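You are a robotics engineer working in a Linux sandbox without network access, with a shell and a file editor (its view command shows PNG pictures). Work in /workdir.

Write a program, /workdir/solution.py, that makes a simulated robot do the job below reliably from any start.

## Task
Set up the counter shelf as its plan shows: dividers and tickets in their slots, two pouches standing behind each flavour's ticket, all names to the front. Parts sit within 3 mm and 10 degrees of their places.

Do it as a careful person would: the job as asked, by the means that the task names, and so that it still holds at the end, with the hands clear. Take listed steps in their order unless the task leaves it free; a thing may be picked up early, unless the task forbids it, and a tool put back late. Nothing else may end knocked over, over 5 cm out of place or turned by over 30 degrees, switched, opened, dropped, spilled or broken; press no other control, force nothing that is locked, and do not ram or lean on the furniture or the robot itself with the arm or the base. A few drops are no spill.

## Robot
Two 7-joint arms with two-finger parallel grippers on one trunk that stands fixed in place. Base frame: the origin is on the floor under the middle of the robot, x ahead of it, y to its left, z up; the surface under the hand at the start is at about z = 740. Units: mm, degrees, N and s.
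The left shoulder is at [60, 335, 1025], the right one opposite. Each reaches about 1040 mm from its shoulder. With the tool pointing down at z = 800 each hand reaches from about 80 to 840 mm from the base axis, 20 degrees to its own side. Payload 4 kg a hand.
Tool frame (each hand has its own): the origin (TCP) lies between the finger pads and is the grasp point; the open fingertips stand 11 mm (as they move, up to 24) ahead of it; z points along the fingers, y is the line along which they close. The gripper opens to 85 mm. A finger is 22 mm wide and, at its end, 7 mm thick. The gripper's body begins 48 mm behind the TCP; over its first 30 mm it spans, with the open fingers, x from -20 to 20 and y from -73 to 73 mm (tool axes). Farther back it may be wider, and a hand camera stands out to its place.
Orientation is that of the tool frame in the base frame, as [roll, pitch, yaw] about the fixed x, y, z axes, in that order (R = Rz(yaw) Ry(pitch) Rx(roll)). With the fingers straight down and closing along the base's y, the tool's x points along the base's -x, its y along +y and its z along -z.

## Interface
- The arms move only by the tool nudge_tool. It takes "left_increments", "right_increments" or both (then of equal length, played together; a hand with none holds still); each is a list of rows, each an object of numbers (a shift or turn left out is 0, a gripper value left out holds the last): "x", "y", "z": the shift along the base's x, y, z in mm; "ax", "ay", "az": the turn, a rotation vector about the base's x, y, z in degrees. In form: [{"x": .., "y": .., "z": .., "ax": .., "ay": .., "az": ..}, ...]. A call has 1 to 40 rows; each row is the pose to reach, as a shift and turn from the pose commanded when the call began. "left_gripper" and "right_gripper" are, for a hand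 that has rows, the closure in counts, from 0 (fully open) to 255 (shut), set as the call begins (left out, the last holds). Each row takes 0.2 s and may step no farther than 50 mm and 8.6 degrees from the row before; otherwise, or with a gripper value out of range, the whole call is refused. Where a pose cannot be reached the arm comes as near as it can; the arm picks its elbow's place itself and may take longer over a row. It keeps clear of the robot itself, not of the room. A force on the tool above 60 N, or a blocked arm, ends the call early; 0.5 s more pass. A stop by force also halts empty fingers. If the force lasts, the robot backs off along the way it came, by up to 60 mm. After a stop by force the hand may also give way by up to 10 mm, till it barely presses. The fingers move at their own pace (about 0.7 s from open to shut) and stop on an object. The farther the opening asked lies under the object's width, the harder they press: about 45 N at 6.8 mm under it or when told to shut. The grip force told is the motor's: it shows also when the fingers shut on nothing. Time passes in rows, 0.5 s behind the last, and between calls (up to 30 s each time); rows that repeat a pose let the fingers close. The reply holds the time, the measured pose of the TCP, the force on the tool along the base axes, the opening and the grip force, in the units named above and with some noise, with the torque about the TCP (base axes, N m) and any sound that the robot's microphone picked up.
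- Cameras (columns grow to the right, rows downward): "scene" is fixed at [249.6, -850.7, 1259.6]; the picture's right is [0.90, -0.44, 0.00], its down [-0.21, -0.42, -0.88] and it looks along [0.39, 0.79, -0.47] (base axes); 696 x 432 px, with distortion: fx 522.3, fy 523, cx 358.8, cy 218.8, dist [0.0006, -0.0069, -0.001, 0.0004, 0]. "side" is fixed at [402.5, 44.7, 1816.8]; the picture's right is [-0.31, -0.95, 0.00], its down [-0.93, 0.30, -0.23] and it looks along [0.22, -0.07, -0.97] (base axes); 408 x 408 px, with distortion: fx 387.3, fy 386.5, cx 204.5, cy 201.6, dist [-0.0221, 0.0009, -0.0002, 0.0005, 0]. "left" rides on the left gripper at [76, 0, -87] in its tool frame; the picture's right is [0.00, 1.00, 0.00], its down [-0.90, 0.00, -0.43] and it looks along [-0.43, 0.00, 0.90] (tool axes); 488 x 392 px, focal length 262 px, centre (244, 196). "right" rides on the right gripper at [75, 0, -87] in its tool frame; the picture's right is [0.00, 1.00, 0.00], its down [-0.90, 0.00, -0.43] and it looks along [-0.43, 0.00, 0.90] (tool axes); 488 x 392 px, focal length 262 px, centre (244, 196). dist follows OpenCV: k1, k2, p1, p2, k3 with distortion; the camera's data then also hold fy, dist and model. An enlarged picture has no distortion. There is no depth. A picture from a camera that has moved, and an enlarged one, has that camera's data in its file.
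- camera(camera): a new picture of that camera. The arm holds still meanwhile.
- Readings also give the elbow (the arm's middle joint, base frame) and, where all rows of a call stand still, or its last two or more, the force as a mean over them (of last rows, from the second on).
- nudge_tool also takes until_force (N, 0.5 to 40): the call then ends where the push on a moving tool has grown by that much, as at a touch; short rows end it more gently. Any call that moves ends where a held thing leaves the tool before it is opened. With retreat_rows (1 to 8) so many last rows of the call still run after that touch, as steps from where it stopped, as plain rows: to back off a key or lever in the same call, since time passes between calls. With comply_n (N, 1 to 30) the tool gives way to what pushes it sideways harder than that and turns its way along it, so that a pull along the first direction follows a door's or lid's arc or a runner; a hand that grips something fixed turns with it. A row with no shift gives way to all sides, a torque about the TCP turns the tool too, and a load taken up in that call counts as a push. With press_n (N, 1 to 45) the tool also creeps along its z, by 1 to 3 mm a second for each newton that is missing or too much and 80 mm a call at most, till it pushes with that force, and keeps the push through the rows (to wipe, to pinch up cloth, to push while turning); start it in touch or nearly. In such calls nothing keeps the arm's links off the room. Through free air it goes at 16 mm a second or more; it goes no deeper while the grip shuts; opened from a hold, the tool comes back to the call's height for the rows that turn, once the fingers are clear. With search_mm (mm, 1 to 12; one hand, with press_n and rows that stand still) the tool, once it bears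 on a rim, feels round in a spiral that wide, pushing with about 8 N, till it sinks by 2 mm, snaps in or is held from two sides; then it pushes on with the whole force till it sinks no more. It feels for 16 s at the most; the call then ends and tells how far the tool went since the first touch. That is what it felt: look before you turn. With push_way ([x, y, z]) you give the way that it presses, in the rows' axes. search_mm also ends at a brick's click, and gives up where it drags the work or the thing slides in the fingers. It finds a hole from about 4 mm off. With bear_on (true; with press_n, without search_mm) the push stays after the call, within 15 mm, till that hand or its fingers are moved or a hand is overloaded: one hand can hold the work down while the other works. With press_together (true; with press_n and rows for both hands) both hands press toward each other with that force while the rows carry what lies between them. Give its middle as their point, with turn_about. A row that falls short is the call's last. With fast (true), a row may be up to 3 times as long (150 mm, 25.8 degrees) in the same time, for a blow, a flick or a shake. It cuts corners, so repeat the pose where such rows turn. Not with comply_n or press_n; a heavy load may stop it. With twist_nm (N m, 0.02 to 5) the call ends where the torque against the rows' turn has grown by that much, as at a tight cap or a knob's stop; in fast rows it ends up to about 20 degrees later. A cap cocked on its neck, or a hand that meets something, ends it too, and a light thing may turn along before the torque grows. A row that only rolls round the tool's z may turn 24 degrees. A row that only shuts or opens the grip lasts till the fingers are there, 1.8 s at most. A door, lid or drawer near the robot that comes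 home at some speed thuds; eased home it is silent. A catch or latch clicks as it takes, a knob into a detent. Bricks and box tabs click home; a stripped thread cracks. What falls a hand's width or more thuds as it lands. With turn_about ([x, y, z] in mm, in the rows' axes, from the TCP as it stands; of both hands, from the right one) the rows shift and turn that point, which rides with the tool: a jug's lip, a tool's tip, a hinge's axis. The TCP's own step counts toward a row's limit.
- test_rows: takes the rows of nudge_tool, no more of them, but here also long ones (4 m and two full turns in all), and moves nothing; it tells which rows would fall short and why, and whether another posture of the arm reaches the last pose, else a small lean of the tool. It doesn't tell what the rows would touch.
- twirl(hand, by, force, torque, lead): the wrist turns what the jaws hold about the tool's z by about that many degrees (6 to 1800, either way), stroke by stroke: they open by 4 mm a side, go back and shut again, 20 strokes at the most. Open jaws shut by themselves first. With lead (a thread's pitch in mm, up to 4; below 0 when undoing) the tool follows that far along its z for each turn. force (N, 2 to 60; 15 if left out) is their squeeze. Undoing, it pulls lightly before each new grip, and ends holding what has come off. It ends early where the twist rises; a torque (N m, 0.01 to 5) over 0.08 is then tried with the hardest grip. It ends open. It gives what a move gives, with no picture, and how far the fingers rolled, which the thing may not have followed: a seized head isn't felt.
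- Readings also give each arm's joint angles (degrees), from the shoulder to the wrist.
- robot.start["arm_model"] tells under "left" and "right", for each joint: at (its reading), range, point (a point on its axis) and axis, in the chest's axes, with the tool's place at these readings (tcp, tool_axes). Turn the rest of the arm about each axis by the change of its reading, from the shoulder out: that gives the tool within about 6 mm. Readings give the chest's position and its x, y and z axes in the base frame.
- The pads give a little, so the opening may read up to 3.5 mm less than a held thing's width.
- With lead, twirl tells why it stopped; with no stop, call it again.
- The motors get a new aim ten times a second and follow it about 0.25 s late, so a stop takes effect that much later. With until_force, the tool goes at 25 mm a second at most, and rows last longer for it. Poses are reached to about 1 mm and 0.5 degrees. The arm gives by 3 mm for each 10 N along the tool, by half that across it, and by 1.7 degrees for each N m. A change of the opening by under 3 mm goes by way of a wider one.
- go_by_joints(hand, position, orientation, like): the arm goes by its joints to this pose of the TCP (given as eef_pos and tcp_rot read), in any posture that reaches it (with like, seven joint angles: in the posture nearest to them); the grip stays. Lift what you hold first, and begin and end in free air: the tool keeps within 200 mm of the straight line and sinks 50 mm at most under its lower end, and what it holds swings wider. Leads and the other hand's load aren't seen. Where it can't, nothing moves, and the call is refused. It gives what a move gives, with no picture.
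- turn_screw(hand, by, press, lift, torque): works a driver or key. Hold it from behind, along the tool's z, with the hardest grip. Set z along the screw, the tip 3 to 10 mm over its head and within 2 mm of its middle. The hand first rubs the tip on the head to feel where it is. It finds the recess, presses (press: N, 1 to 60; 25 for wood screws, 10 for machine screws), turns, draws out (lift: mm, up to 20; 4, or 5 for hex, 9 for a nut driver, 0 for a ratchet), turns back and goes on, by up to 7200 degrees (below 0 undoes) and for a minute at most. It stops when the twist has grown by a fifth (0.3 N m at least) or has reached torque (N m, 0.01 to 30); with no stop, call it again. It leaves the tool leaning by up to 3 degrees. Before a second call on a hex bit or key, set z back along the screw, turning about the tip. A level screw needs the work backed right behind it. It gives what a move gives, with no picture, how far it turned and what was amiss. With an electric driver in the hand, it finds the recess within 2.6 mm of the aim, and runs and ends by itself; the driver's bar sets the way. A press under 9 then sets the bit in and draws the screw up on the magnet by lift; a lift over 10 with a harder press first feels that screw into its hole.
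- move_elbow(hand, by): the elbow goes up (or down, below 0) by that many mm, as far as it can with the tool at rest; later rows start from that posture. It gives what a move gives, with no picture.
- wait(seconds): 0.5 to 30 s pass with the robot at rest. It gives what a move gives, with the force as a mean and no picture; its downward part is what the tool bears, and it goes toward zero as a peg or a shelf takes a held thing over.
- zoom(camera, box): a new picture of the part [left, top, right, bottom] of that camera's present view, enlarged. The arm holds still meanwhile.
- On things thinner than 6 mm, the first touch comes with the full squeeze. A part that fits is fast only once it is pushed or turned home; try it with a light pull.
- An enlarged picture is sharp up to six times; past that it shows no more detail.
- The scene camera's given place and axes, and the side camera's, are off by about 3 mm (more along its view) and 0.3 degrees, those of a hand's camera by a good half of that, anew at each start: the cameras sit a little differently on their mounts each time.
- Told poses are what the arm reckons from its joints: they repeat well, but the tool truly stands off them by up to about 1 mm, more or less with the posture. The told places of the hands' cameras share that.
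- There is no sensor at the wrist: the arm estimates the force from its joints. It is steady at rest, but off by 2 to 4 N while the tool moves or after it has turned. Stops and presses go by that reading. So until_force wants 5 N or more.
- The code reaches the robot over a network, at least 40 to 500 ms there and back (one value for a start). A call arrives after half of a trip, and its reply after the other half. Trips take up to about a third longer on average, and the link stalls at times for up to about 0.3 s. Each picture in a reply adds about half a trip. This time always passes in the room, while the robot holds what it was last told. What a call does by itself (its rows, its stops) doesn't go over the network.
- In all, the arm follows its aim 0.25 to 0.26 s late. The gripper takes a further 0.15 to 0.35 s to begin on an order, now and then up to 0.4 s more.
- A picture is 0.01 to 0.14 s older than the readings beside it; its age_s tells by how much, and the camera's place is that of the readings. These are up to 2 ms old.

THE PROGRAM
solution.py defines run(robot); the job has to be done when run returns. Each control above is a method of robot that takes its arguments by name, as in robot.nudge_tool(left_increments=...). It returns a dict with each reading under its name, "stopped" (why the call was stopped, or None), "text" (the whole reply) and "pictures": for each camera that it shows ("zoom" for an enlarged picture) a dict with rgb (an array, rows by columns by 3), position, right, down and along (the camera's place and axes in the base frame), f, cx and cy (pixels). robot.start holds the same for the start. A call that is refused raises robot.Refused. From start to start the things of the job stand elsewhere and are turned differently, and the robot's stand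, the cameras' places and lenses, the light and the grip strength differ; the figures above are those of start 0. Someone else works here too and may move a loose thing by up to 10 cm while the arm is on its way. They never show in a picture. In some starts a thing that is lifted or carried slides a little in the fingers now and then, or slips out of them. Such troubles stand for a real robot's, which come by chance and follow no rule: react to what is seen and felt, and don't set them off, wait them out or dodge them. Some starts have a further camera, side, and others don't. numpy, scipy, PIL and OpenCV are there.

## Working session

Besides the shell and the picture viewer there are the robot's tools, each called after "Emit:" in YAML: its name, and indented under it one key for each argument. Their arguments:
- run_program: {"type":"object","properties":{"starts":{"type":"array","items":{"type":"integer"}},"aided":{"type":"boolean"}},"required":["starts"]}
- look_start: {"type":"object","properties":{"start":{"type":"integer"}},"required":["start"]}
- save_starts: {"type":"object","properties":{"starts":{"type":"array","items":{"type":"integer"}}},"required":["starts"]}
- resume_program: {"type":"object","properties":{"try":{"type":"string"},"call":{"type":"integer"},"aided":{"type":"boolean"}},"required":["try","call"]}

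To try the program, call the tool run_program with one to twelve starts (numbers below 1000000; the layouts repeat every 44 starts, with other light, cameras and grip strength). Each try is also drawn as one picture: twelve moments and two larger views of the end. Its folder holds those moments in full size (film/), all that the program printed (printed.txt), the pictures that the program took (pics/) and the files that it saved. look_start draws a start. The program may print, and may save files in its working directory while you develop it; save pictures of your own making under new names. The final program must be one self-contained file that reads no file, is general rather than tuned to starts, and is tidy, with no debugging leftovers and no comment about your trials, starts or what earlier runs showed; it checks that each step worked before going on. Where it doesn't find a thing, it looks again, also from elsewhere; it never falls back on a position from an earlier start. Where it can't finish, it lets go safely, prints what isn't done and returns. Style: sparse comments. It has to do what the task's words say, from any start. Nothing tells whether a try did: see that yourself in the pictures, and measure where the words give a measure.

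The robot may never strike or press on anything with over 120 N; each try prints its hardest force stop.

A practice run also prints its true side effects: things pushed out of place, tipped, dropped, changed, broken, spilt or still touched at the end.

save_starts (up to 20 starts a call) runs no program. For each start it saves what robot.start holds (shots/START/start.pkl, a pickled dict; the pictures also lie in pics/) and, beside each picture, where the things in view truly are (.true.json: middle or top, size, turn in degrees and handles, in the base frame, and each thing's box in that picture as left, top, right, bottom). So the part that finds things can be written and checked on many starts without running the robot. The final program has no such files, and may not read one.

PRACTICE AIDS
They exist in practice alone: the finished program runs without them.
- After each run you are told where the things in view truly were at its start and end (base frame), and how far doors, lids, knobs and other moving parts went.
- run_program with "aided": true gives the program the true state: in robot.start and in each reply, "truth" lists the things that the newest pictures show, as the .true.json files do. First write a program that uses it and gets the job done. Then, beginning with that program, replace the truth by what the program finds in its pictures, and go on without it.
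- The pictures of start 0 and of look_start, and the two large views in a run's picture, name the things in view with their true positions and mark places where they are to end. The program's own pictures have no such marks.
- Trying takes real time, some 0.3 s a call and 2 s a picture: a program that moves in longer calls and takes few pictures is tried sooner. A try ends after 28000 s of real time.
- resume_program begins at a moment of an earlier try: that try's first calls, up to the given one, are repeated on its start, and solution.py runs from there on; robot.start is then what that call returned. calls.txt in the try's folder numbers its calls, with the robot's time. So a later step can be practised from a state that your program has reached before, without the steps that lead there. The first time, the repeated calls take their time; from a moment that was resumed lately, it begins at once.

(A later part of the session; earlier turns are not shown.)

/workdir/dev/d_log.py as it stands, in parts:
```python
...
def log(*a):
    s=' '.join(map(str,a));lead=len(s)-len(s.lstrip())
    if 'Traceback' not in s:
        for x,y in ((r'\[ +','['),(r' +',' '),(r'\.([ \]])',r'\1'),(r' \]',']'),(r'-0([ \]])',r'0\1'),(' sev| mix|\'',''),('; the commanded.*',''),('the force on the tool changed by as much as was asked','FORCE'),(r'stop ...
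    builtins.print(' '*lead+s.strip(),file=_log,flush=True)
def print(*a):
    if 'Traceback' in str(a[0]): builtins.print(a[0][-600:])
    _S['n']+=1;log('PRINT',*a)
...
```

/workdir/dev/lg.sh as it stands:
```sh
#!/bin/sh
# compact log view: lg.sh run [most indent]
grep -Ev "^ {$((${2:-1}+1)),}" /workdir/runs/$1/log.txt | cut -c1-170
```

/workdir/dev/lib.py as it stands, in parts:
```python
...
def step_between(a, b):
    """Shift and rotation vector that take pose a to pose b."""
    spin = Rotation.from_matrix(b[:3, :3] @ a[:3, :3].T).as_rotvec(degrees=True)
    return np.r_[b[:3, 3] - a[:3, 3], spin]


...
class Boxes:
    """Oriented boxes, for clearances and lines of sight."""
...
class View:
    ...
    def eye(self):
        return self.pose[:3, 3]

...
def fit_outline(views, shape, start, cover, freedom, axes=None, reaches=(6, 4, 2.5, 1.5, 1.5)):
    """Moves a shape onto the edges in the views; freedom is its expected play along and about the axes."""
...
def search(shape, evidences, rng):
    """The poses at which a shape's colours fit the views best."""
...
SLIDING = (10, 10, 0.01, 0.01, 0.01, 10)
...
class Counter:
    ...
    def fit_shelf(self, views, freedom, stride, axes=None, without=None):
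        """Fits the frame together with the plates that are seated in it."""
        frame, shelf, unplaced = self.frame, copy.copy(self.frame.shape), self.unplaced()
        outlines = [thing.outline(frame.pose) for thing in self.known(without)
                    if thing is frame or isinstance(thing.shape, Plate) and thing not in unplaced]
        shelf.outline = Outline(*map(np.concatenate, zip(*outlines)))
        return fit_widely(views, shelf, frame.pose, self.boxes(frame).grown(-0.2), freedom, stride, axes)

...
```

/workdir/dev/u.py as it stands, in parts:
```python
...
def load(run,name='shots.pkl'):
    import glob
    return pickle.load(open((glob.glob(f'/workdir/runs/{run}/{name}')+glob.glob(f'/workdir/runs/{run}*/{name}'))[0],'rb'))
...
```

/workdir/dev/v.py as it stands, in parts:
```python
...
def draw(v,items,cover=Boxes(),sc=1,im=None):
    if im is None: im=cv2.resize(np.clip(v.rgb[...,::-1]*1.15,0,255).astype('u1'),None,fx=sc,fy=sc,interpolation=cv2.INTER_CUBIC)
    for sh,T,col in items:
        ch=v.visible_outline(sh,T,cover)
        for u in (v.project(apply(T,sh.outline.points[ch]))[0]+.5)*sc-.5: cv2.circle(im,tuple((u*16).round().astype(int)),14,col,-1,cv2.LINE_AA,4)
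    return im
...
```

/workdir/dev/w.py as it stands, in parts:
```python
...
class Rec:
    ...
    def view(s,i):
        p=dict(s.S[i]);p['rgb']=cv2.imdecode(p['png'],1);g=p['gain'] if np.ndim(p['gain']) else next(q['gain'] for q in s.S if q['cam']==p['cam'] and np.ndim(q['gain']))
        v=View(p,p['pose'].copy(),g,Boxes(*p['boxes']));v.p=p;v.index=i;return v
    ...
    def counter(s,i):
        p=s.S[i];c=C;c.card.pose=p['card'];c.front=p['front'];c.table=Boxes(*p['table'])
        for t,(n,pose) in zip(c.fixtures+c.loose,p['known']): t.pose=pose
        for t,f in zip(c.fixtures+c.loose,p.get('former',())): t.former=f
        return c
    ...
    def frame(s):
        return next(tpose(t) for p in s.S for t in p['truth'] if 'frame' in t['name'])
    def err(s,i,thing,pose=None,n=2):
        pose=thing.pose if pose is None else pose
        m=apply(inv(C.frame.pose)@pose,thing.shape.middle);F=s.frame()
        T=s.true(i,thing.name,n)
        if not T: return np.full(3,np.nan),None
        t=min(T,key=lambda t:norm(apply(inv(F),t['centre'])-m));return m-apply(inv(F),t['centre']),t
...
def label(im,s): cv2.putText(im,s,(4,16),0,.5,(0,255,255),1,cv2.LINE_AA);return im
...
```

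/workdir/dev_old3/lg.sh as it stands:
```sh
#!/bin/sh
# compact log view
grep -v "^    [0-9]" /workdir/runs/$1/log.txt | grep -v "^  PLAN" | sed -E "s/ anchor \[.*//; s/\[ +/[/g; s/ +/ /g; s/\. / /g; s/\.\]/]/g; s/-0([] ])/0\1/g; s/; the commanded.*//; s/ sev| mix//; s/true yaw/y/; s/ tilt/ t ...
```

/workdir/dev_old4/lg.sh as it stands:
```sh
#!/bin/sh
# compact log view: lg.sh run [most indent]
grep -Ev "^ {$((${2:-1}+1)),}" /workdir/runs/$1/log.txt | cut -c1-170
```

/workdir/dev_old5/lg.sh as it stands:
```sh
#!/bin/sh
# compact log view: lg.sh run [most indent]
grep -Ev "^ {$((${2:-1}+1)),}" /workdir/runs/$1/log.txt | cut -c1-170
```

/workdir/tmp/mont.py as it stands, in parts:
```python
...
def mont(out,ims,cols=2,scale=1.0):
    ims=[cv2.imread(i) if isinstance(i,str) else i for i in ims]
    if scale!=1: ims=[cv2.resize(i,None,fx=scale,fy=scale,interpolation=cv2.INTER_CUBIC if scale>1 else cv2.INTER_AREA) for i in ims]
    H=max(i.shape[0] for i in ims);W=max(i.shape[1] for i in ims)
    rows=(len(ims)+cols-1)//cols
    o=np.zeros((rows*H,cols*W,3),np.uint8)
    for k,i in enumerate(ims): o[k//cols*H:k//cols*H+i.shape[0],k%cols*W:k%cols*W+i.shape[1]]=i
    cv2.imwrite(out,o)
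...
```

```bash
cd /workdir/dev; ./lg.sh 015_start13 2 | grep -A6 "CARRY pudina.*135 -20";  ./lg.sh 015_start12 2 | grep -A6 "CARRY gathiya.*45 29"; cat t41.py; python3 - <<'E'
import re,glob,numpy as np
for kind,pat in (('back',r'29 66\]'),('front',r'-20 66\]')):
    rows=[]
    for f in sorted(glob.glob('/workdir/runs/01[45]*/log.txt')):
        L=[l for l in open(f) if not l.startswith('   ')]
        for i,l in enumerate(L):
            if l.startswith('CARRY') and re.search(pat,l) and i+5<len(L) and L[i+5].startswith(' AT') and 'ERR' in L[i+5]:
                g=lambda s,k:np.array(re.findall(r'\[(.*?)\]',s)[k].split(),float)
                est=g(L[i+5],0);err=np.array(re.search(r'ERR \[(.*?)\]',L[i+5])[1].split(),float);tg=g(l,1);tg[1]={29:28.7,-20:-19.8}[tg[1]]
                rows.append((*(est-tg)[:2],*err[:2],*(est-err-tg)[:2],abs(g(l,0)[1])>70))
    r=np.array(rows);np.set_printoptions(precision=2,suppress=True)
    for s in (0,1):
        q=r[r[:,-1]==s];print(kind,'steep' if s else 'top',len(q),'est-target, err, true-target: mean',q.mean(0)[:6],'sd',q.std(0)[:6])
E
```

```text
CARRY pudina pouch r w68 [0 0 -100] to [135 -20 66] $1.6
 AT 352 [-169.7 -355.2 52.3] ERR [4.3 -2.2 0.3] y48 t0/0 e0.51 c0.45 a0.32 o0.1
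  LOAD 354 [134.4 -20.4 198.9] up [1 -2 100] ERR [-1.6 2.6 -0.1] y-95 t0/2 change [0.6 0.1 0.2 -0.5 -1.4 0.4] anchor [-0.3 1.9 0.1]
  LOAD 356 [136.2 -20.1 86.4] ERR [-0.8 1.9 0.4] y-94 t2/0 change [0.5 0.1 0.2 -0.2 -0.2 0] anchor [-1 0.4 0.3]
  LOAD 358 [134.5 -19.9 66.7] ERR [-0.5 2.1 -0.3] y-94 t2/0 change [-0.1 0.1 0.2 -0.2 0.1 0.1] anchor [-1 0.5 0.4]
 AT 360 [133.7 -21.1 66.2] ERR [-0.3 1.9 0.2] y-88 t0/0 e0.67 c0.21 a0.34 o0.0
  FRAME 3.6
CARRY gathiya pouch l w65 [0 87 -50] to [45 29 66] $2.9
 AT 298 [-69.5 -211.6 19.1] up [0 -99 10] ERR [1.2 1.2 0.1] y-125 t83/84 e0.81 c0.69 a0.50 o0.2
  LOAD 300 [45.1 28.2 224.4] up [-2 3 100] ERR [1.6 1.9 -1.6] y-92 t2/2 change [-1 0.1 -0.2 -0.2 1.6 1.5] anchor [0 0 0]
  LOAD 302 [45.5 28.8 86.2] ERR [2.1 1.5 -1.8] y-91 t1/1 change [-0.2 0.2 0.1 -0.5 0.1 -0.5] anchor [0 0 0]
  LOAD 304 [45.1 28.6 65.5] ERR [1.7 2.4 -0.5] y-91 t1/0 change [0.1 0 -0.4 -0.3 -0.3 0.1] anchor [0 0 0]
 AT 306 [44.8 27.1 66.3] ERR [1.4 0.9 0.3] y-93 t0/0 e0.86 c0.67 a0.44 o0.0
  FRAME 1.7
# in-frame look_at / look_at_load replay with fresh anchors
from w import *
import pickle
rows=[]
lib.DOUBT=eval(sys.argv[2])
for n in sys.argv[3:]:
    R=Rec(n)
    for kind in ('at','load'):
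      for i in R.tagged(kind):
        c=R.counter(i);t=c.loose[R.S[i]['tag'][1]];arm=R.arms(i)
        if kind=='load': t.pose=arm.pose@inv(arm.grasp.tool)
        m=apply(inv(c.frame.pose),t.pose[:3,3])
        if abs(m[0])>170 or not -62<m[1]<60 or m[2]>45: continue
        try: c.look_at(t,arm) if kind=='at' else c.look_at_load(arm)
        except Setback: print('lost',n,i);continue
        rows.append((n[-1],i,kind,t.name,R.err(i,t)[0],m))
pickle.dump(rows,open('/workdir/tmp/fr%s.pkl'%sys.argv[1],'wb'))
back top 41 est-target, err, true-target: mean [-0.11 -0.74 -0.05  0.15 -0.06 -0.9 ] sd [0.72 2.41 0.94 0.7  1.09 2.42]
back steep 2 est-target, err, true-target: mean [ 0.05 -2.05  0.85  0.55 -0.8  -2.6 ] sd [0.25 0.45 0.55 0.35 0.8  0.1 ]
front top 31 est-target, err, true-target: mean [ 0.06 -0.09 -0.14  0.25  0.2  -0.34] sd [1.03 0.82 0.85 1.04 1.09 1.08]
front steep 8 est-target, err, true-target: mean [ 0.15  0.49  0.   -0.26  0.15  0.75] sd [0.69 1.62 0.39 0.76 0.55 2.25]
```

```bash
cd /workdir/dev; cat > t55.py <<'E'
from w import *
import pickle
out={}
for n in sys.argv[2:]:
    R=Rec(n);F=R.frame();c=R.counter(29);f0=c.frame.pose
    I=[2,3,4,5,6,7,8,9,12,13,14,15,26,27];E=[]
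    for i in I:
        fit=c.fit_shelf([R.view(i)],SLIDING,4);E.append((*step_between(F,fit.pose)[[0,1,5]],fit.support,fit.count))
    out[n]=np.array(E)
pickle.dump(out,open('/workdir/tmp/pv%s.pkl'%sys.argv[1],'wb'))
E
python3 t55.py a 015_start{13,14,15,16} & sleep 2; python3 t55.py b 015_start{17,21} 014_start{6,10}; wait; python3 - <<'E'
import pickle,numpy as np
np.set_printoptions(precision=2,suppress=True,linewidth=170,floatmode='fixed')
D={**pickle.load(open('/workdir/tmp/pva.pkl','rb')),**pickle.load(open('/workdir/tmp/pvb.pkl','rb'))};A=np.array(list(D.values()))
print('views: far l r | above l r | above tiles l r l r | before tiles l r l r | lookout tile l r')
for k,s in enumerate(('x','y','yaw')): print(s);print(A[...,k])
print(A[...,3].mean(0),A[...,4].mean(0).astype(int))
E
```

```text
views: far l r | above l r | above tiles l r l r | before tiles l r l r | lookout tile l r
x
[[-0.92 -4.93  0.18 -2.41  0.22 -2.53 -0.79 -1.55  1.13 -4.91  0.99 -1.54  0.69 -4.24]
 [-1.02 -3.75  0.20 -1.79  0.37 -1.65 -0.19 -0.39  0.92 -0.29 -0.18 -0.53  0.77 -2.02]
 [ 1.11 -2.46  0.14 -0.24  0.22 -0.16  0.13  0.09  0.68 -0.34  0.08 -0.75  0.56 -1.89]
 [ 1.35 -4.47  0.23 -1.49  0.31 -1.35  0.11 -0.60  2.55 -2.23 -0.42 -0.62  2.21 -1.95]
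 [-6.33 -3.80 -1.75  0.53 -1.73  0.60 -0.10 -0.03 -7.90 -2.35  0.54 -0.49 -7.23  0.37]
 [-3.86 -7.16 -0.19 -1.67 -0.14 -1.70 -0.58 -0.72 -2.11 -7.09 -0.34 -0.61 -2.77 -7.89]
 [-0.92 -4.80  0.17 -1.79  0.12 -1.75 -0.77 -0.90  1.22 -2.85 -0.51 -0.87 -0.12 -2.83]
 [-3.59 -2.47 -0.36  0.31 -0.39  0.42 -0.17 -0.20 -2.55 -0.80  0.26 -0.76 -5.84 -0.86]]
y
[[-0.48 -0.22 -3.37  2.17 -3.39 -1.11 -1.24  1.26 -0.29 -1.57 -1.28 -0.58 -0.75 -0.41]
 [ 0.33 -0.33 -3.46  1.48 -3.02 -0.38 -1.38 -0.06 -0.41  0.56 -0.72 -0.71 -1.00 -0.12]
 [ 0.81  0.42 -2.34  2.00 -2.27  0.70  0.14  1.89  1.26  1.16  0.59  0.00 -0.54  0.30]
 [-1.11 -1.07 -3.56  2.09 -2.30  0.27  1.13  2.24 -0.66  0.03  1.84  0.51 -2.35 -0.52]
 [-0.49 -2.02 -1.51  2.03 -1.24  1.01  3.53  1.09 -0.93 -0.59  1.16  0.99 -0.08 -0.85]
 [-0.24 -0.88 -2.07  2.13 -1.89 -0.76  0.56  0.82 -1.33 -0.68  0.60  0.48 -0.15 -1.16]
 [-1.16 -0.78 -4.20  0.98 -1.98 -0.22 -1.59 -0.27 -1.61 -0.70 -1.13 -0.95 -2.06  0.05]
 [-0.82 -1.27 -3.06 -0.54 -0.90 -0.59 -0.69 -0.74 -1.14 -0.43 -0.91 -0.47 -0.10 -1.73]]
yaw
[[ 0.21 -0.27  0.10 -0.22  0.08 -0.11 -0.10 -0.31  0.26 -0.71  0.20 -0.44  0.13 -0.01]
 [ 0.27 -0.06 -0.12  0.22 -0.07  0.23 -0.20  0.03  0.10  0.13 -0.15 -0.17 -0.00  0.21]
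 [ 0.12 -0.74 -0.10  0.15 -0.11  0.13 -0.09  0.02 -0.01 -0.19 -0.05 -0.11 -0.08  0.08]
 [ 0.44 -0.54 -0.27 -0.01 -0.16 -0.07 -0.35 -0.13  0.21 -0.12 -0.03 -0.38 -0.01  0.07]
 [ 0.33 -0.16 -0.05  0.25 -0.05  0.29  0.13  0.36 -0.20  0.23  0.02  0.39 -0.09  0.29]
 [ 0.23 -0.27 -0.04  0.27 -0.03  0.35 -0.11  0.22  0.03 -0.22 -0.13  0.14 -0.16  0.26]
 [ 0.42  0.06  0.17 -0.00  0.13  0.08 -0.12 -0.07  0.25 -0.22  0.06 -0.11  0.14  0.14]
 [ 0.44 -0.61  0.01 -0.04  0.02 -0.01  0.03  0.07  0.22 -0.23  0.08 -0.19 -0.07  0.21]]
[0.64 0.62 0.66 0.68 0.68 0.78 0.79 0.71 0.68 0.72 0.73 0.70 0.68 0.68] [917 923 729 736 730 370 368 737 702 563 560 700 923 920]
```

```bash
cd /workdir/dev; cat > t56.py <<'E'
from w import *
ims=[]
for a in sys.argv[1:]:
    n,*I=a.split(':');R=Rec(n);F=R.frame();c=R.counter(29)
    for i in map(int,I):
        v=R.view(i);fit=c.fit_shelf([v],SLIDING,4);f2=fit_outline([v],c.frame.shape,F,Boxes(),SLIDING,None,(2,1.5,1.5))
        print(i,v.eye.round(),step_between(F,fit.pose)[[0,1,5]],fit.support,step_between(F,f2.pose)[[0,1,5]],f2.support)
        ims.append(label(draw(v,[(c.frame.shape,F,(0,255,0))],sc=2),a+' %d'%i))
mont('/workdir/tmp/a.png',ims,2)
E
python3 t56.py 015_start17:12:26
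```

```text
12 [ 444.  200. 1040.] [-7.9  -0.93 -0.2 ] 0.6371279813030217 [ 1.17 -1.36 -0.38] 0.3838640198998986
26 [ 481.  382. 1191.] [-7.23 -0.08 -0.09] 0.6448814121425532 [ 0.25 -0.42 -0.39] 0.4807682047023241
```

View /workdir/tmp/a.png

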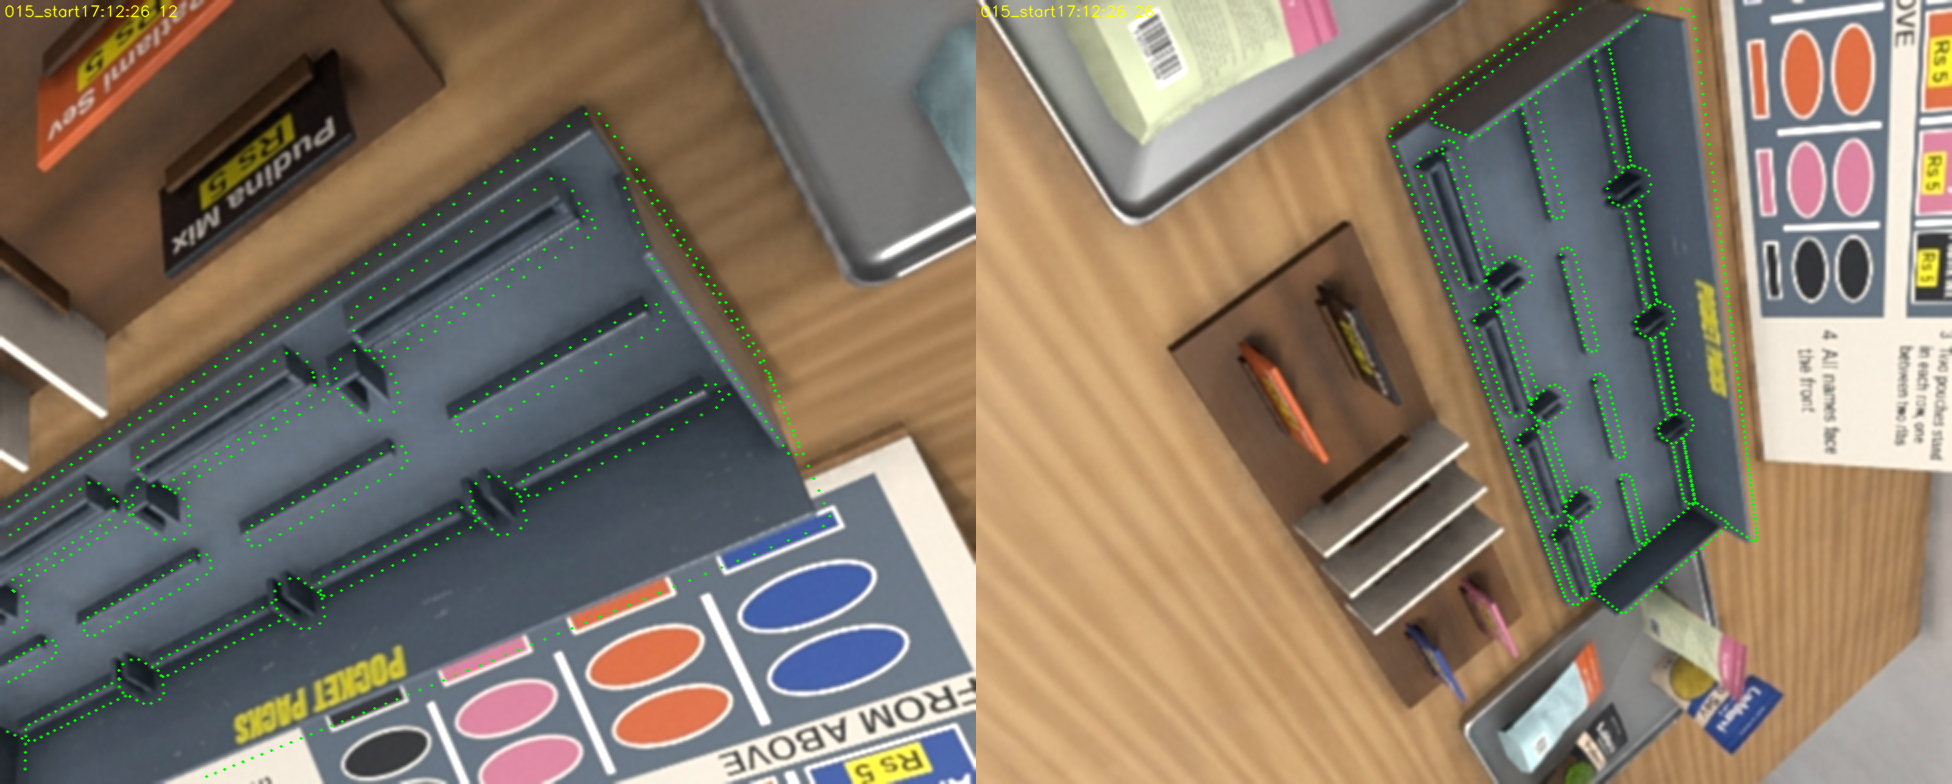

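```bash
cd /workdir/dev && wc -l p*.py && cat p1_geom.py p2_shapes.py | cut -c1-220
```

```text
  149 p1_geom.py
  377 p2_shapes.py
  273 p3_vision.py
  244 p4_arm.py
  312 p5_counter.py
  445 p6_job.py
 1800 total
"""Sets up the counter shelf as its plan shows: dividers, then tickets, then pouches.

Poses are 4x4 matrices, in mm. A thing's own axes are x to the right as seen from its front,
y to its back and z up, from the middle of its foot.
"""
import copy
import functools
import itertools
from collections import namedtuple
from contextlib import suppress

import cv2
import numpy as np
from numpy.linalg import inv, norm
from scipy.optimize import linear_sum_assignment
from scipy.spatial.distance import cdist
from scipy.spatial.transform import Rotation


# ---------------------------------------------------------------- geometry

def shift(x=0.0, y=0.0, z=0.0):
    pose = np.eye(4)
    pose[:3, 3] = x, y, z
    return pose


def turn(axes, degrees):
    pose = np.eye(4)
    pose[:3, :3] = Rotation.from_euler(axes, degrees, degrees=True).as_matrix()
    return pose


def motion(steps):
    """Poses from shifts and rotation vectors (..., 6)."""
    steps = np.asarray(steps, float)
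    poses = np.tile(np.eye(4), steps.shape[:-1] + (1, 1))
    poses[..., :3, :3] = Rotation.from_rotvec(steps[..., 3:], degrees=True).as_matrix()
    poses[..., :3, 3] = steps[..., :3]
    return poses


def placed(pose, point):
    pose = pose.copy()
    pose[..., :3, 3] = point
    return pose


def apply(pose, points):
    return np.asarray(points, float) @ pose[:3, :3].T + pose[:3, 3]


def unit(vectors):
    return vectors / np.maximum(norm(vectors, axis=-1, keepdims=True), 1e-9)


def dot(a, b):
    return (a * b).sum(-1)


def angle(a, b):
    return np.degrees(np.arccos(np.clip(dot(unit(a), unit(b)), -1, 1)))


def step_between(a, b):
    """Shift and rotation vector that take pose a to pose b."""
    spin = Rotation.from_matrix(b[:3, :3] @ a[:3, :3].T).as_rotvec(degrees=True)
    return np.r_[b[:3, 3] - a[:3, 3], spin]


def near(a, b, mm, degrees):
    step = step_between(a, b)
    return norm(step[:3]) <= mm and norm(step[3:]) <= degrees


UP = np.array([0.0, 0.0, 1.0])
CUBE = np.array(list(itertools.product((-1.0, 1.0), repeat=3)))


class Boxes:
    """Oriented boxes, for clearances and lines of sight."""

    def __init__(self, poses=(), halves=()):
        self.poses = np.reshape(poses, (-1, 4, 4))
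        self.halves = np.reshape(halves, (-1, 3))

    @classmethod
    def spanning(cls, *spans):
        """From rows x0, x1, y0, y1, z0, z1."""
        spans = np.reshape(spans, (-1, 3, 2))
        return cls([shift(*span.mean(1)) for span in spans], np.ptp(spans, axis=2) / 2)

    def __add__(self, other):
        return Boxes(np.r_[self.poses, other.poses], np.r_[self.halves, other.halves])

    def at(self, pose):
        return Boxes(pose @ self.poses, self.halves)

    def grown(self, mm):
        return Boxes(self.poses, self.halves + mm)

    def corners(self):
        local = CUBE * self.halves[:, None]
        return local @ self.poses[:, :3, :3].transpose(0, 2, 1) + self.poses[:, None, :3, 3]

    def extents(self):
        return dot(np.abs(self.poses[:, :3, :3]), self.halves[:, None])

    def gap(self, other, most=30.0):
        """Least clearance to the other boxes, by separating axes; below 0 they overlap."""
        offsets = other.poses[None, :, :3, 3] - self.poses[:, None, :3, 3]
        apart = (np.abs(offsets) - self.extents()[:, None] - other.extents()).max(2)
        i, j = np.nonzero(apart < most)
        if not len(i):
            return most
        a = self.poses[i, :3, :3].transpose(0, 2, 1)
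        b = other.poses[j, :3, :3].transpose(0, 2, 1)
        crossed = np.cross(a[:, :, None], b[:, None]).reshape(-1, 9, 3) + 1e-6
        axes = np.concatenate([a, b, unit(crossed)], 1)
        gaps = np.abs(dot(axes, offsets[i, j][:, None]))
        for sides, halves in ((a, self.halves[i]), (b, other.halves[j])):
            gaps -= dot(np.abs(axes @ sides.transpose(0, 2, 1)), halves[:, None])
        return min(most, gaps.max(1).min())

    def hit(self, origin, rays):
        """The multiple of each ray at which it first enters a box."""
        first = np.full(len(rays), np.inf)
        ways = unit(rays)
        for pose, half in zip(self.poses, self.halves):
            offset = pose[:3, 3] - origin
            beside = offset @ offset - half @ half
            close = np.nonzero(ways @ offset > (np.sqrt(beside) if beside > 0 else -np.inf))[0]
            if len(close):
                scale = 1 / (rays[close] @ pose[:3, :3] + 1e-12)
                middle, spread = offset @ pose[:3, :3] * scale, half * np.abs(scale)
                enter, leave = (middle - spread).max(1), (middle + spread).min(1)
                met = (enter < leave) & (enter > 0)
                first[close[met]] = np.minimum(first[close[met]], enter[met])
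        return first


def bar(start, end, half_x, half_y):
    """A box round the line between two points."""
    start, end = np.asarray(start, float), np.asarray(end, float)
    z = unit(end - start)
    y = unit(np.cross(z, [1, 0, 0]))
    pose = shift(*(start + end) / 2)
    pose[:3, :3] = np.c_[np.cross(y, z), y, z]
    return Boxes([pose], [half_x, half_y, norm(end - start) / 2 + half_y])


# ---------------------------------------------------------------- models of the things

Design = namedtuple('Design', 'ticket band front back disc fullness lean twist')
FLAVOURS = {
    'aloo sev': Design('blue', 'blue', 'beige', 'beige', 'yellow', 1.05, 1.0, -0.9),
    'ratlami sev': Design('orange', 'orange', 'sky', 'sky', 'gold', 1.13, -1.2, 0.8),
    'gathiya': Design('pink', 'pink', 'sage', 'sage', 'gold', 1.1, 1.5, -2.7),
    'pudina mix': Design('soot', 'black', 'brown', 'beige', 'green', 0.88, 0.0, -0.9),
}

# Mean and spread of log brightness, redness and yellowness, in pictures balanced on the table.
COLOURS = {
#COLOURS
}
GROUNDS = ('wood', 'slate', 'steel', 'walnut')
# The share of each lighting and its change of tint; shade takes on the colour of the ground.
LIGHTINGS = ((1, 0, 0, 0), (0.12, -0.45, -0.06, -0.05), (0.3, -0.5, 0, 0),
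             (0.25, -0.25, 0.055, 0.05), (0.25, -0.4, 0.11, 0.1))
INK = {name: index for index, name in enumerate(COLOURS)}

ROW_X = (-135, -45, 45, 135)
DIVIDER_X = (-90, 0, 90)
DIVIDER_Y, TICKET_Y = 9.0, -56.0
BACK_CELL_Y, FRONT_CELL_Y = 28.7, -19.8
TABLE_Z, SHELF_Z = 740.0, 14.0
POUCH_HEIGHT = 104.5
FRAME_WALLS = ((-183, 183, 61, 64, SHELF_Z, 74.5),
               (-183, -180, -46, 61, SHELF_Z, 48), (180, 183, -46, 61, SHELF_Z, 48))

Grasp = namedtuple('Grasp', 'tool width opening cost shallow')
Outline = namedtuple('Outline', 'points tangents normals beyond inks')
Skin = namedtuple('Skin', 'points normals areas inks')


def fingertip(width):
    """How far the fingertips stand ahead of the TCP at an opening."""
    return np.sqrt(57 ** 2 - (width / 2 - 6) ** 2) - 32.7


@functools.cache
def hand_boxes(width, margin=0):
    half, tip = width / 2, fingertip(width)
    crank = (0, 56 + 0.3 * half - 0.0037 * half ** 2, -62 - 0.6 * half)
    finger = Boxes.spanning((-11, 11, 0, 7, -38, 0), (-8, 8, 7, 13.5, -38, -6),
                            (-15, 15, 0, 13, -47, -34), (-13, 13, 13, 31, -52, -39))
    finger = (finger.at(shift(0, half, tip)) + bar((0, half + 7, tip - 46), (0, 13, -73), 19, 6)
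              + bar((0, half + 25, tip - 46), crank, 14, 6) + bar(crank, (0, 31, -80), 6, 6))
    body = Boxes.spanning((-38, 38, -17, 17, -90, -52), (-20, 20, -42, 42, -95, -62),
                          (-39, 39, -39, 39, -250, -90), (-57, -32, -22, 22, -122, -74),
                          (60, 100, -17, 17, -117, -74), (35, 80, -48, 48, -170, -130),
                          (-48, 48, -48, 48, -355, -250))
    return finger + finger.at(turn('z', 180)) + body.grown(margin)


def grasps_at(tips, closing, approach, width, opening, cost, shallow=False):
    """Both grasps that end with the fingertips either side of a point; a shallow one feels for the floor."""
    found = []
    for y in (np.array(closing, float), -np.array(closing, float)):
        tool = shift(*(tips - fingertip(width) * approach))
        tool[:3, :3] = np.c_[np.cross(y, approach), y, approach]
        found.append(Grasp(tool, width, opening, cost, shallow))
    return found


def slanted(axis, degrees):
    return -turn(axis, degrees)[:3, 2]


def loft(rings):
    """The faces of a solid, from its counter-clockwise sections, lowest first."""
    rings = np.asarray(rings, float)
    faces = [rings[0][::-1], rings[-1]]
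    for low, high in zip(rings, rings[1:]):
        faces += [np.array([low[k - 1], low[k], high[k], high[k - 1]]) for k in range(len(low))]
    return faces


def block(x0, x1, y0, y1, z0, z1):
    return loft([[(x0, y0, z), (x1, y0, z), (x1, y1, z), (x0, y1, z)] for z in (z0, z1)])


def area_vector(face):
    return np.cross(face, np.roll(face, -1, 0)).sum(0) / 2


def spaced(length, spacing):
    count = max(1, round(length / spacing))
    return (np.arange(count) + 0.5) / count


class Shape:
    """What is known of a kind of thing: its boxes, outline, coloured skin and grasps."""
    spacing, hollow, slots = 3.0, False, ()
    twins = stances = (np.eye(4),)

    def __init__(self, spans, solids=None, prints=()):
        self.boxes = Boxes.spanning(*spans)
        corners = self.boxes.corners().reshape(-1, 3)
        self.middle = (corners.min(0) + corners.max(0)) / 2
        solids = solids or [block(*span) for span in spans]
        self.vertices = np.unique(np.vstack([face for solid in solids for face in solid]), axis=0)
        self.outline = self.sample_edges(solids, prints)
        self.skin = self.sample_faces([face for solid in solids for face in solid])

    def ink(self, point, normal):
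        raise NotImplementedError

    def oriented(self, pose, views, cover):
        return pose

    def lowest(self, poses):
        return (poses[..., 2, :3] @ self.vertices.T).min(-1) + poses[..., 2, 3]

    def resting(self, pose, floor=TABLE_Z):
        return shift(z=floor - self.lowest(pose)) @ pose

    def distance(self, a, b):
        """How far any corner lies apart in two poses."""
        return min(norm(apply(a, self.vertices) - apply(b @ twin, self.vertices), axis=1).max()
                   for twin in self.twins)

    def sample_edges(self, solids, prints):
        edges = [(a, b, normal, -normal) for a, b, normal in prints]
        for solid in solids:
            sides = {(tuple(a), tuple(b)): unit(area_vector(face))
                     for face in solid for a, b in zip(np.roll(face, 1, 0), face)}
            edges += [(np.array(a), np.array(b), sides[a, b], sides[b, a]) for a, b in sides]
        rows = []
        for a, b, normal, beyond in edges:
            tangent = unit(b - a)
            inward = np.cross(normal, tangent)
            for point in a + np.outer(spaced(norm(b - a), self.spacing), b - a):
                rows.append((point, tangent, normal, beyond, INK[self.ink(point + inward, normal)]))
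        return Outline(*map(np.array, zip(*rows)))

    def sample_faces(self, faces):
        rows = []
        for face in faces:
            for k in range(len(face) // 2 - 1):
                a, b, c, d = quad = face[[k, k + 1, -k - 2, -k - 1]]
                area = area_vector(quad)
                cells = list(itertools.product(spaced(norm(b - a), 2 * self.spacing),
                                               spaced(norm(c - b), 2 * self.spacing)))
                for u, v in cells if norm(area) > len(cells) * self.spacing ** 2 / 2 else ():
                    point = (a + u * (b - a)) * (1 - v) + (d + u * (c - d)) * v
                    rows.append((point, unit(area), norm(area) / len(cells),
                                 INK[self.ink(point, unit(area))]))
        return Skin(*map(np.array, zip(*rows)))


class Fixture(Shape):
    spacing, hollow = 5.0, True

    def __init__(self, colour, spans, solids=None):
        self.colour = colour
        super().__init__(spans, solids)
        self.vertices = self.boxes.corners()[0]

    def ink(self, point, normal):
        return self.colour


def frame_shape():
    spans = [(-183, 183, -64, 64, 0, SHELF_Z), *FRAME_WALLS]
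    for x in ROW_X:
        spans.append((x - 34, x + 34, TICKET_Y - 5.3, TICKET_Y + 5.3, SHELF_Z, 25.5))
        spans += [(x - 34, x + 34, y - 2, y + 2, SHELF_Z, 21.5) for y in (-44, 4.4, 53)]
    for x in DIVIDER_X:
        spans += [(x - 5.3, x + 5.3, *ends, SHELF_Z, 27.5) for ends in ((-46.5, -26.5), (42, 61))]
    return Fixture('slate', spans, [block(*span) for span in [(-183, 183, -64, 64, 2.5, SHELF_Z), *spans[1:]]])


def tray_shape():
    spans = [(-110, 110, -125, 125, 0, 4)]
    spans += [(x - 2.5, x + 2.5, -120, 120, 4, 10) for x in (-107, 107)]
    spans += [(-105, 105, y - 2.5, y + 2.5, 4, 10) for y in (-122, 122)]
    rings = [[(-x, -y, z), (x, -y, z), (x, y, z), (-x, y, z)]
             for x, y, z in ((106, 121, 0), (110, 125, 10))]
    return Fixture('steel', spans, [loft(rings)])


def rack_shape():
    spans = [(-160, 160, -55, 55, 0, 8)]
    spans += [(x - 5, x + 5, -30, 30, 8, 16) for x in (-36, 0, 36)]
    spans += [(x - 22, x + 22, y - 5, y + 5, 8, 16) for x in (-115, 115) for y in (-24, 24)]
    return Fixture('walnut', spans, [block(*spans[0])])


class Plate(Shape):
    """A divider or a ticket; slots are its places in the rack."""
    spacing, leeway, seating_depth, seating_force = 2.0, 2.7, 3, 10
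    ON_EDGE = [turn('y', roll) for roll in (0, 90, 180, 270)]
    FLIPS = [shift(z=18) @ turn('yz', flips) @ shift(z=-18)
             for flips in itertools.product((0, 180), repeat=2)]
    footings = [turn('x', 90), turn('x', -90)]
    stances = footings + ON_EDGE

    def __init__(self, length, prints=()):
        super().__init__([(-length / 2, length / 2, -1.5, 1.5, 0, 36)], prints=prints)
        self.grasps = []
        for x in (0, length / 2 - 14, 14 - length / 2):
            for lean in range(-170, 181, 10):
                approach = slanted('y', lean)
                tips = (x, 0, 18) - approach * (1 + 8 * abs(approach[0] * approach[2]))
                if x * approach[0] <= 1 and (x or abs(approach[0]) < 0.8):
                    self.grasps += grasps_at(tips, (0, 1, 0), approach, 3, 20,
                                             1.5 * bool(x) + min((lean / 25) ** 2, 2.5))
            for lean, side in itertools.product((0, 20, 35, 50, 60, 70), (1, -1)):
                if x or not lean:
                    self.add_span((x, 0, 18), (0, 0, 1), 36, side, lean * np.sign(x) * side)

    def add_span(self, point, closing, width, side, lean):
        """A grasp by two edges, for a plate that lies on the given side."""
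        approach = motion(np.r_[0, 0, 0, lean * np.array(closing)])[:3, 1] * side
        tips = np.add(point, (0, side * (0.9 - 11 * np.sin(np.radians(abs(lean)))), 0))
        for slack, cost in ((14, 2), (6, 4)):
            self.grasps += grasps_at(tips, closing, approach, width, width + slack, cost, shallow=True)


class Divider(Plate):
    twins = Plate.FLIPS
    slots = [shift(x, 0, 8) @ turn('z', 90) for x in (-36, 0, 36)]

    def __init__(self):
        super().__init__(102)

    def ink(self, point, normal):
        return 'white'


class Ticket(Plate):
    slots = [shift(x, y, 8) for x in (-115, 115) for y in (-24, 24)]
    PLAIN, LABEL, NAME = (np.array(list(itertools.product(xs, [-1.5], zs))) for xs, zs in (
        ((-25, -23, -21, 21, 23, 25), (15, 17, 19)), (range(-10, 11, 2), (15, 17, 19)),
        (range(-16, 17, 2), (27, 28, 29, 30))))

    def __init__(self, colour):
        self.colour = colour
        label = np.array([(-15, -1.5, 11), (15, -1.5, 11), (15, -1.5, 22.5), (-15, -1.5, 22.5)])
        super().__init__(60, [(a, b, np.array([0, -1.0, 0])) for a, b in zip(np.roll(label, 1, 0), label)])
        self.skin.areas[(self.skin.normals[:, 1] < -0.5) & (abs(self.skin.points[:, 2] - 28) < 4)] = 0
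        self.skin.areas[self.skin.inks == INK['yellow']] *= 2
        for lean, side in itertools.product(range(-70, 71, 14), (1, -1)):
            self.add_span((0, 0, 18 - lean / 7), (1, 0, 0), 60, side, lean * side)

    def ink(self, point, normal):
        on_label = normal[1] < -0.5 and abs(point[0]) < 15 and 11 < point[2] < 22.5
        return 'yellow' if on_label else self.colour

    def print_shown(self, pose, view, cover):
        """Above 0 where the view shows the price label and the name as this pose has them."""
        patches = [apply(pose, patch) for patch in (self.PLAIN, self.LABEL, self.NAME)]
        plain, label, name = (patch[view.sees(patch, cover)] for patch in patches)
        frontal = -unit(view.eye - pose[:3, 3]) @ pose[:3, 1]
        score = 0.0
        for patch, mixture in ((label, (0, 1, -1)), (name, (0, 1, 0))):
            if min(len(plain), len(patch)) > 7 and frontal > 0.2:
                ground, ink = (np.log(view.sample(view.project(points)[0]) + 12).mean(0) @ mixture
                               for points in (plain, patch))
                score += frontal * np.clip(ink - ground - 0.17, -0.2, 0.2)
        return score

    def oriented(self, pose, views, cover):
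        """Of the four poses with this outline, the one that its print bears out."""
        scores = [sum(self.print_shown(pose @ flip, view, cover) for view in views) for flip in self.FLIPS]
        return pose @ self.FLIPS[np.argmax(scores)] if max(scores) > scores[0] + 0.06 else pose


class Pouch(Shape):
    leeway, seating_depth, seating_force = 1.9, 1.5, 7
    footings = stances = (np.eye(4), turn('x', 98), turn('x', -98))
    LEVELS = (0, 15, 32, 50, 66, 80, 92, POUCH_HEIGHT)
    HALF_WIDTHS = (28.3, 27.7, 28, 29.2, 30.8, 32.4, 33.7, 34)
    HALF_DEPTHS = (13.8, 14, 13.5, 11.5, 8.5, 4.5, 0.6, 0.3)

    def __init__(self, design):
        self.design = design
        rings = []
        for z, half in zip(self.LEVELS, self.HALF_WIDTHS):
            xs = np.array([-half, -19.5, 0, 19.5, half])
            rings.append([self.surface(x * -side, z, side) for side in (-1, 1) for x in xs])
        across = np.array([-27, -19.5, 0, 19.5, 27])
        around = np.linspace(0, 2 * np.pi, 25)
        lines = [(1, [(-x, 80.5) for x in across]), (-1, [(x, 70) for x in across]),
                 (-1, [(x, 58) for x in across]),
                 (-1, np.c_[23 * np.cos(around), 34 + 21 * np.sin(around)])]
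        prints = []
        for side, line in lines:
            points = [self.surface(x, z, side) for x, z in line]
            prints += [(a, b, unit(np.array([(a[0] + b[0]) / 100, side, 0.1])))
                       for a, b in zip(points, points[1:])]
        super().__init__([(-30, 30, -14, 14, 0, 45), (-31.5, 31.5, -11.5, 11.5, 45, 66),
                          (-33, 33, -7.5, 7.5, 66, 84), (-34, 34, -2.5, 2.5, 84, POUCH_HEIGHT)],
                         [loft(rings)], prints)
        self.grasps = []
        for lean in range(-50, 51, 10):
            approach = slanted('y', lean)
            self.grasps += grasps_at((0, 0, 96) + 5 * approach, (0, 1, 0), approach, 6, 30, 6)
        for lean in range(-80, 81, 5):
            approach = slanted('x', lean)
            height, depth, width = (np.interp(abs(lean), (30, 70), ends)
                                    for ends in ((85, 52), (9, 3), (68, 64.4)))
            self.grasps += grasps_at((0, 0, height) + depth * approach, (1, 0, 0), approach,
                                     width, width + 11, (lean / 60) ** 2)
        for lean, (height, width) in itertools.product(range(-140, 141, 20), ((22, 58), (45, 61), (72, 66))):
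            approach = slanted('x', lean)
            if (POUCH_HEIGHT * (abs(lean) < 90) - height) * -approach[2] < 45:
                self.grasps += grasps_at((0, 0, height) + 4 * approach, (1, 0, 0), approach,
                                         width, width + 7, 4)

    def surface(self, x, z, side):
        half = np.interp(z, self.LEVELS, self.HALF_WIDTHS)
        shoulder = np.interp(z, (0, 40), (0.93, 0.7))
        depth = np.interp(z, self.LEVELS, self.HALF_DEPTHS) * np.interp(z, (0, 45), (1, self.design.fullness))
        bulge = max(0.3, depth * np.interp(abs(x), (0, 19.5, half), (1, shoulder, 0)))
        warp = (self.design.lean + self.design.twist * x / 34) * (z / POUCH_HEIGHT) ** 3
        return np.array([x, side * bulge + warp, z])

    def ink(self, point, normal):
        x, _, z = point
        if normal[1] > 0:
            return self.design.band if z > 80.5 else self.design.back
        if np.hypot(x / 23, (z - 34) / 21) < 1:
            return self.design.disc
        if 58 < z < 70:
            return self.design.back
        return self.design.band if z > 49 else self.design.front


class Pads(Shape):
    """The grey sides of the open finger pads, in the tool's frame."""
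    spacing = 1.3
    INNER, OUTER, HEEL, TIP = 44.15, 49.45, -26.3, 8.7

    def __init__(self):
        prints = []
        for y0, y1 in ((self.INNER, self.OUTER), (-self.OUTER, -self.INNER)):
            strip = np.array([(11, y0, self.HEEL), (11, y1, self.HEEL),
                              (11, y1, self.TIP), (11, y0, self.TIP)])
            prints += [(a, b, np.array([1.0, 0, 0])) for a, b in zip(np.roll(strip, 1, 0), strip)]
        self.outline = self.sample_edges((), prints)

    def ink(self, point, normal):
        return 'pad'


class Thing:
    def __init__(self, name, shape, pose=None):
        self.name, self.shape, self.pose = name, shape, pose
        self.former, self.refuted = [], []
        self.hemmed_in, self.touch_ups, self.searches = False, 0, 0

    def forget(self, refuted=False):
        if self.pose is not None:
            self.refuted += [self.pose] * refuted
            self.former, self.pose = [self.pose], None

    def boxes(self):
        return self.shape.boxes.at(self.pose)

    def middle(self):
        return apply(self.pose, self.shape.middle)

    def fills(self, place):
        middle, leeway = shift(*self.shape.middle), min(self.shape.leeway + 0.3 * self.touch_ups, 3)
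        return (self.shape is place.shape and self.pose is not None and
                any(near(self.pose @ twin @ middle, place.pose @ middle, leeway, 7) for twin in self.shape.twins))

    def outline(self, axes):
        pose = inv(axes) @ self.pose
        points, *ways, inks = self.shape.outline
        return Outline(apply(pose, points), *(way @ pose[:3, :3].T for way in ways), inks)

    def surroundings(self, mm):
        return self.boxes().grown(mm).corners().reshape(-1, 3)
```

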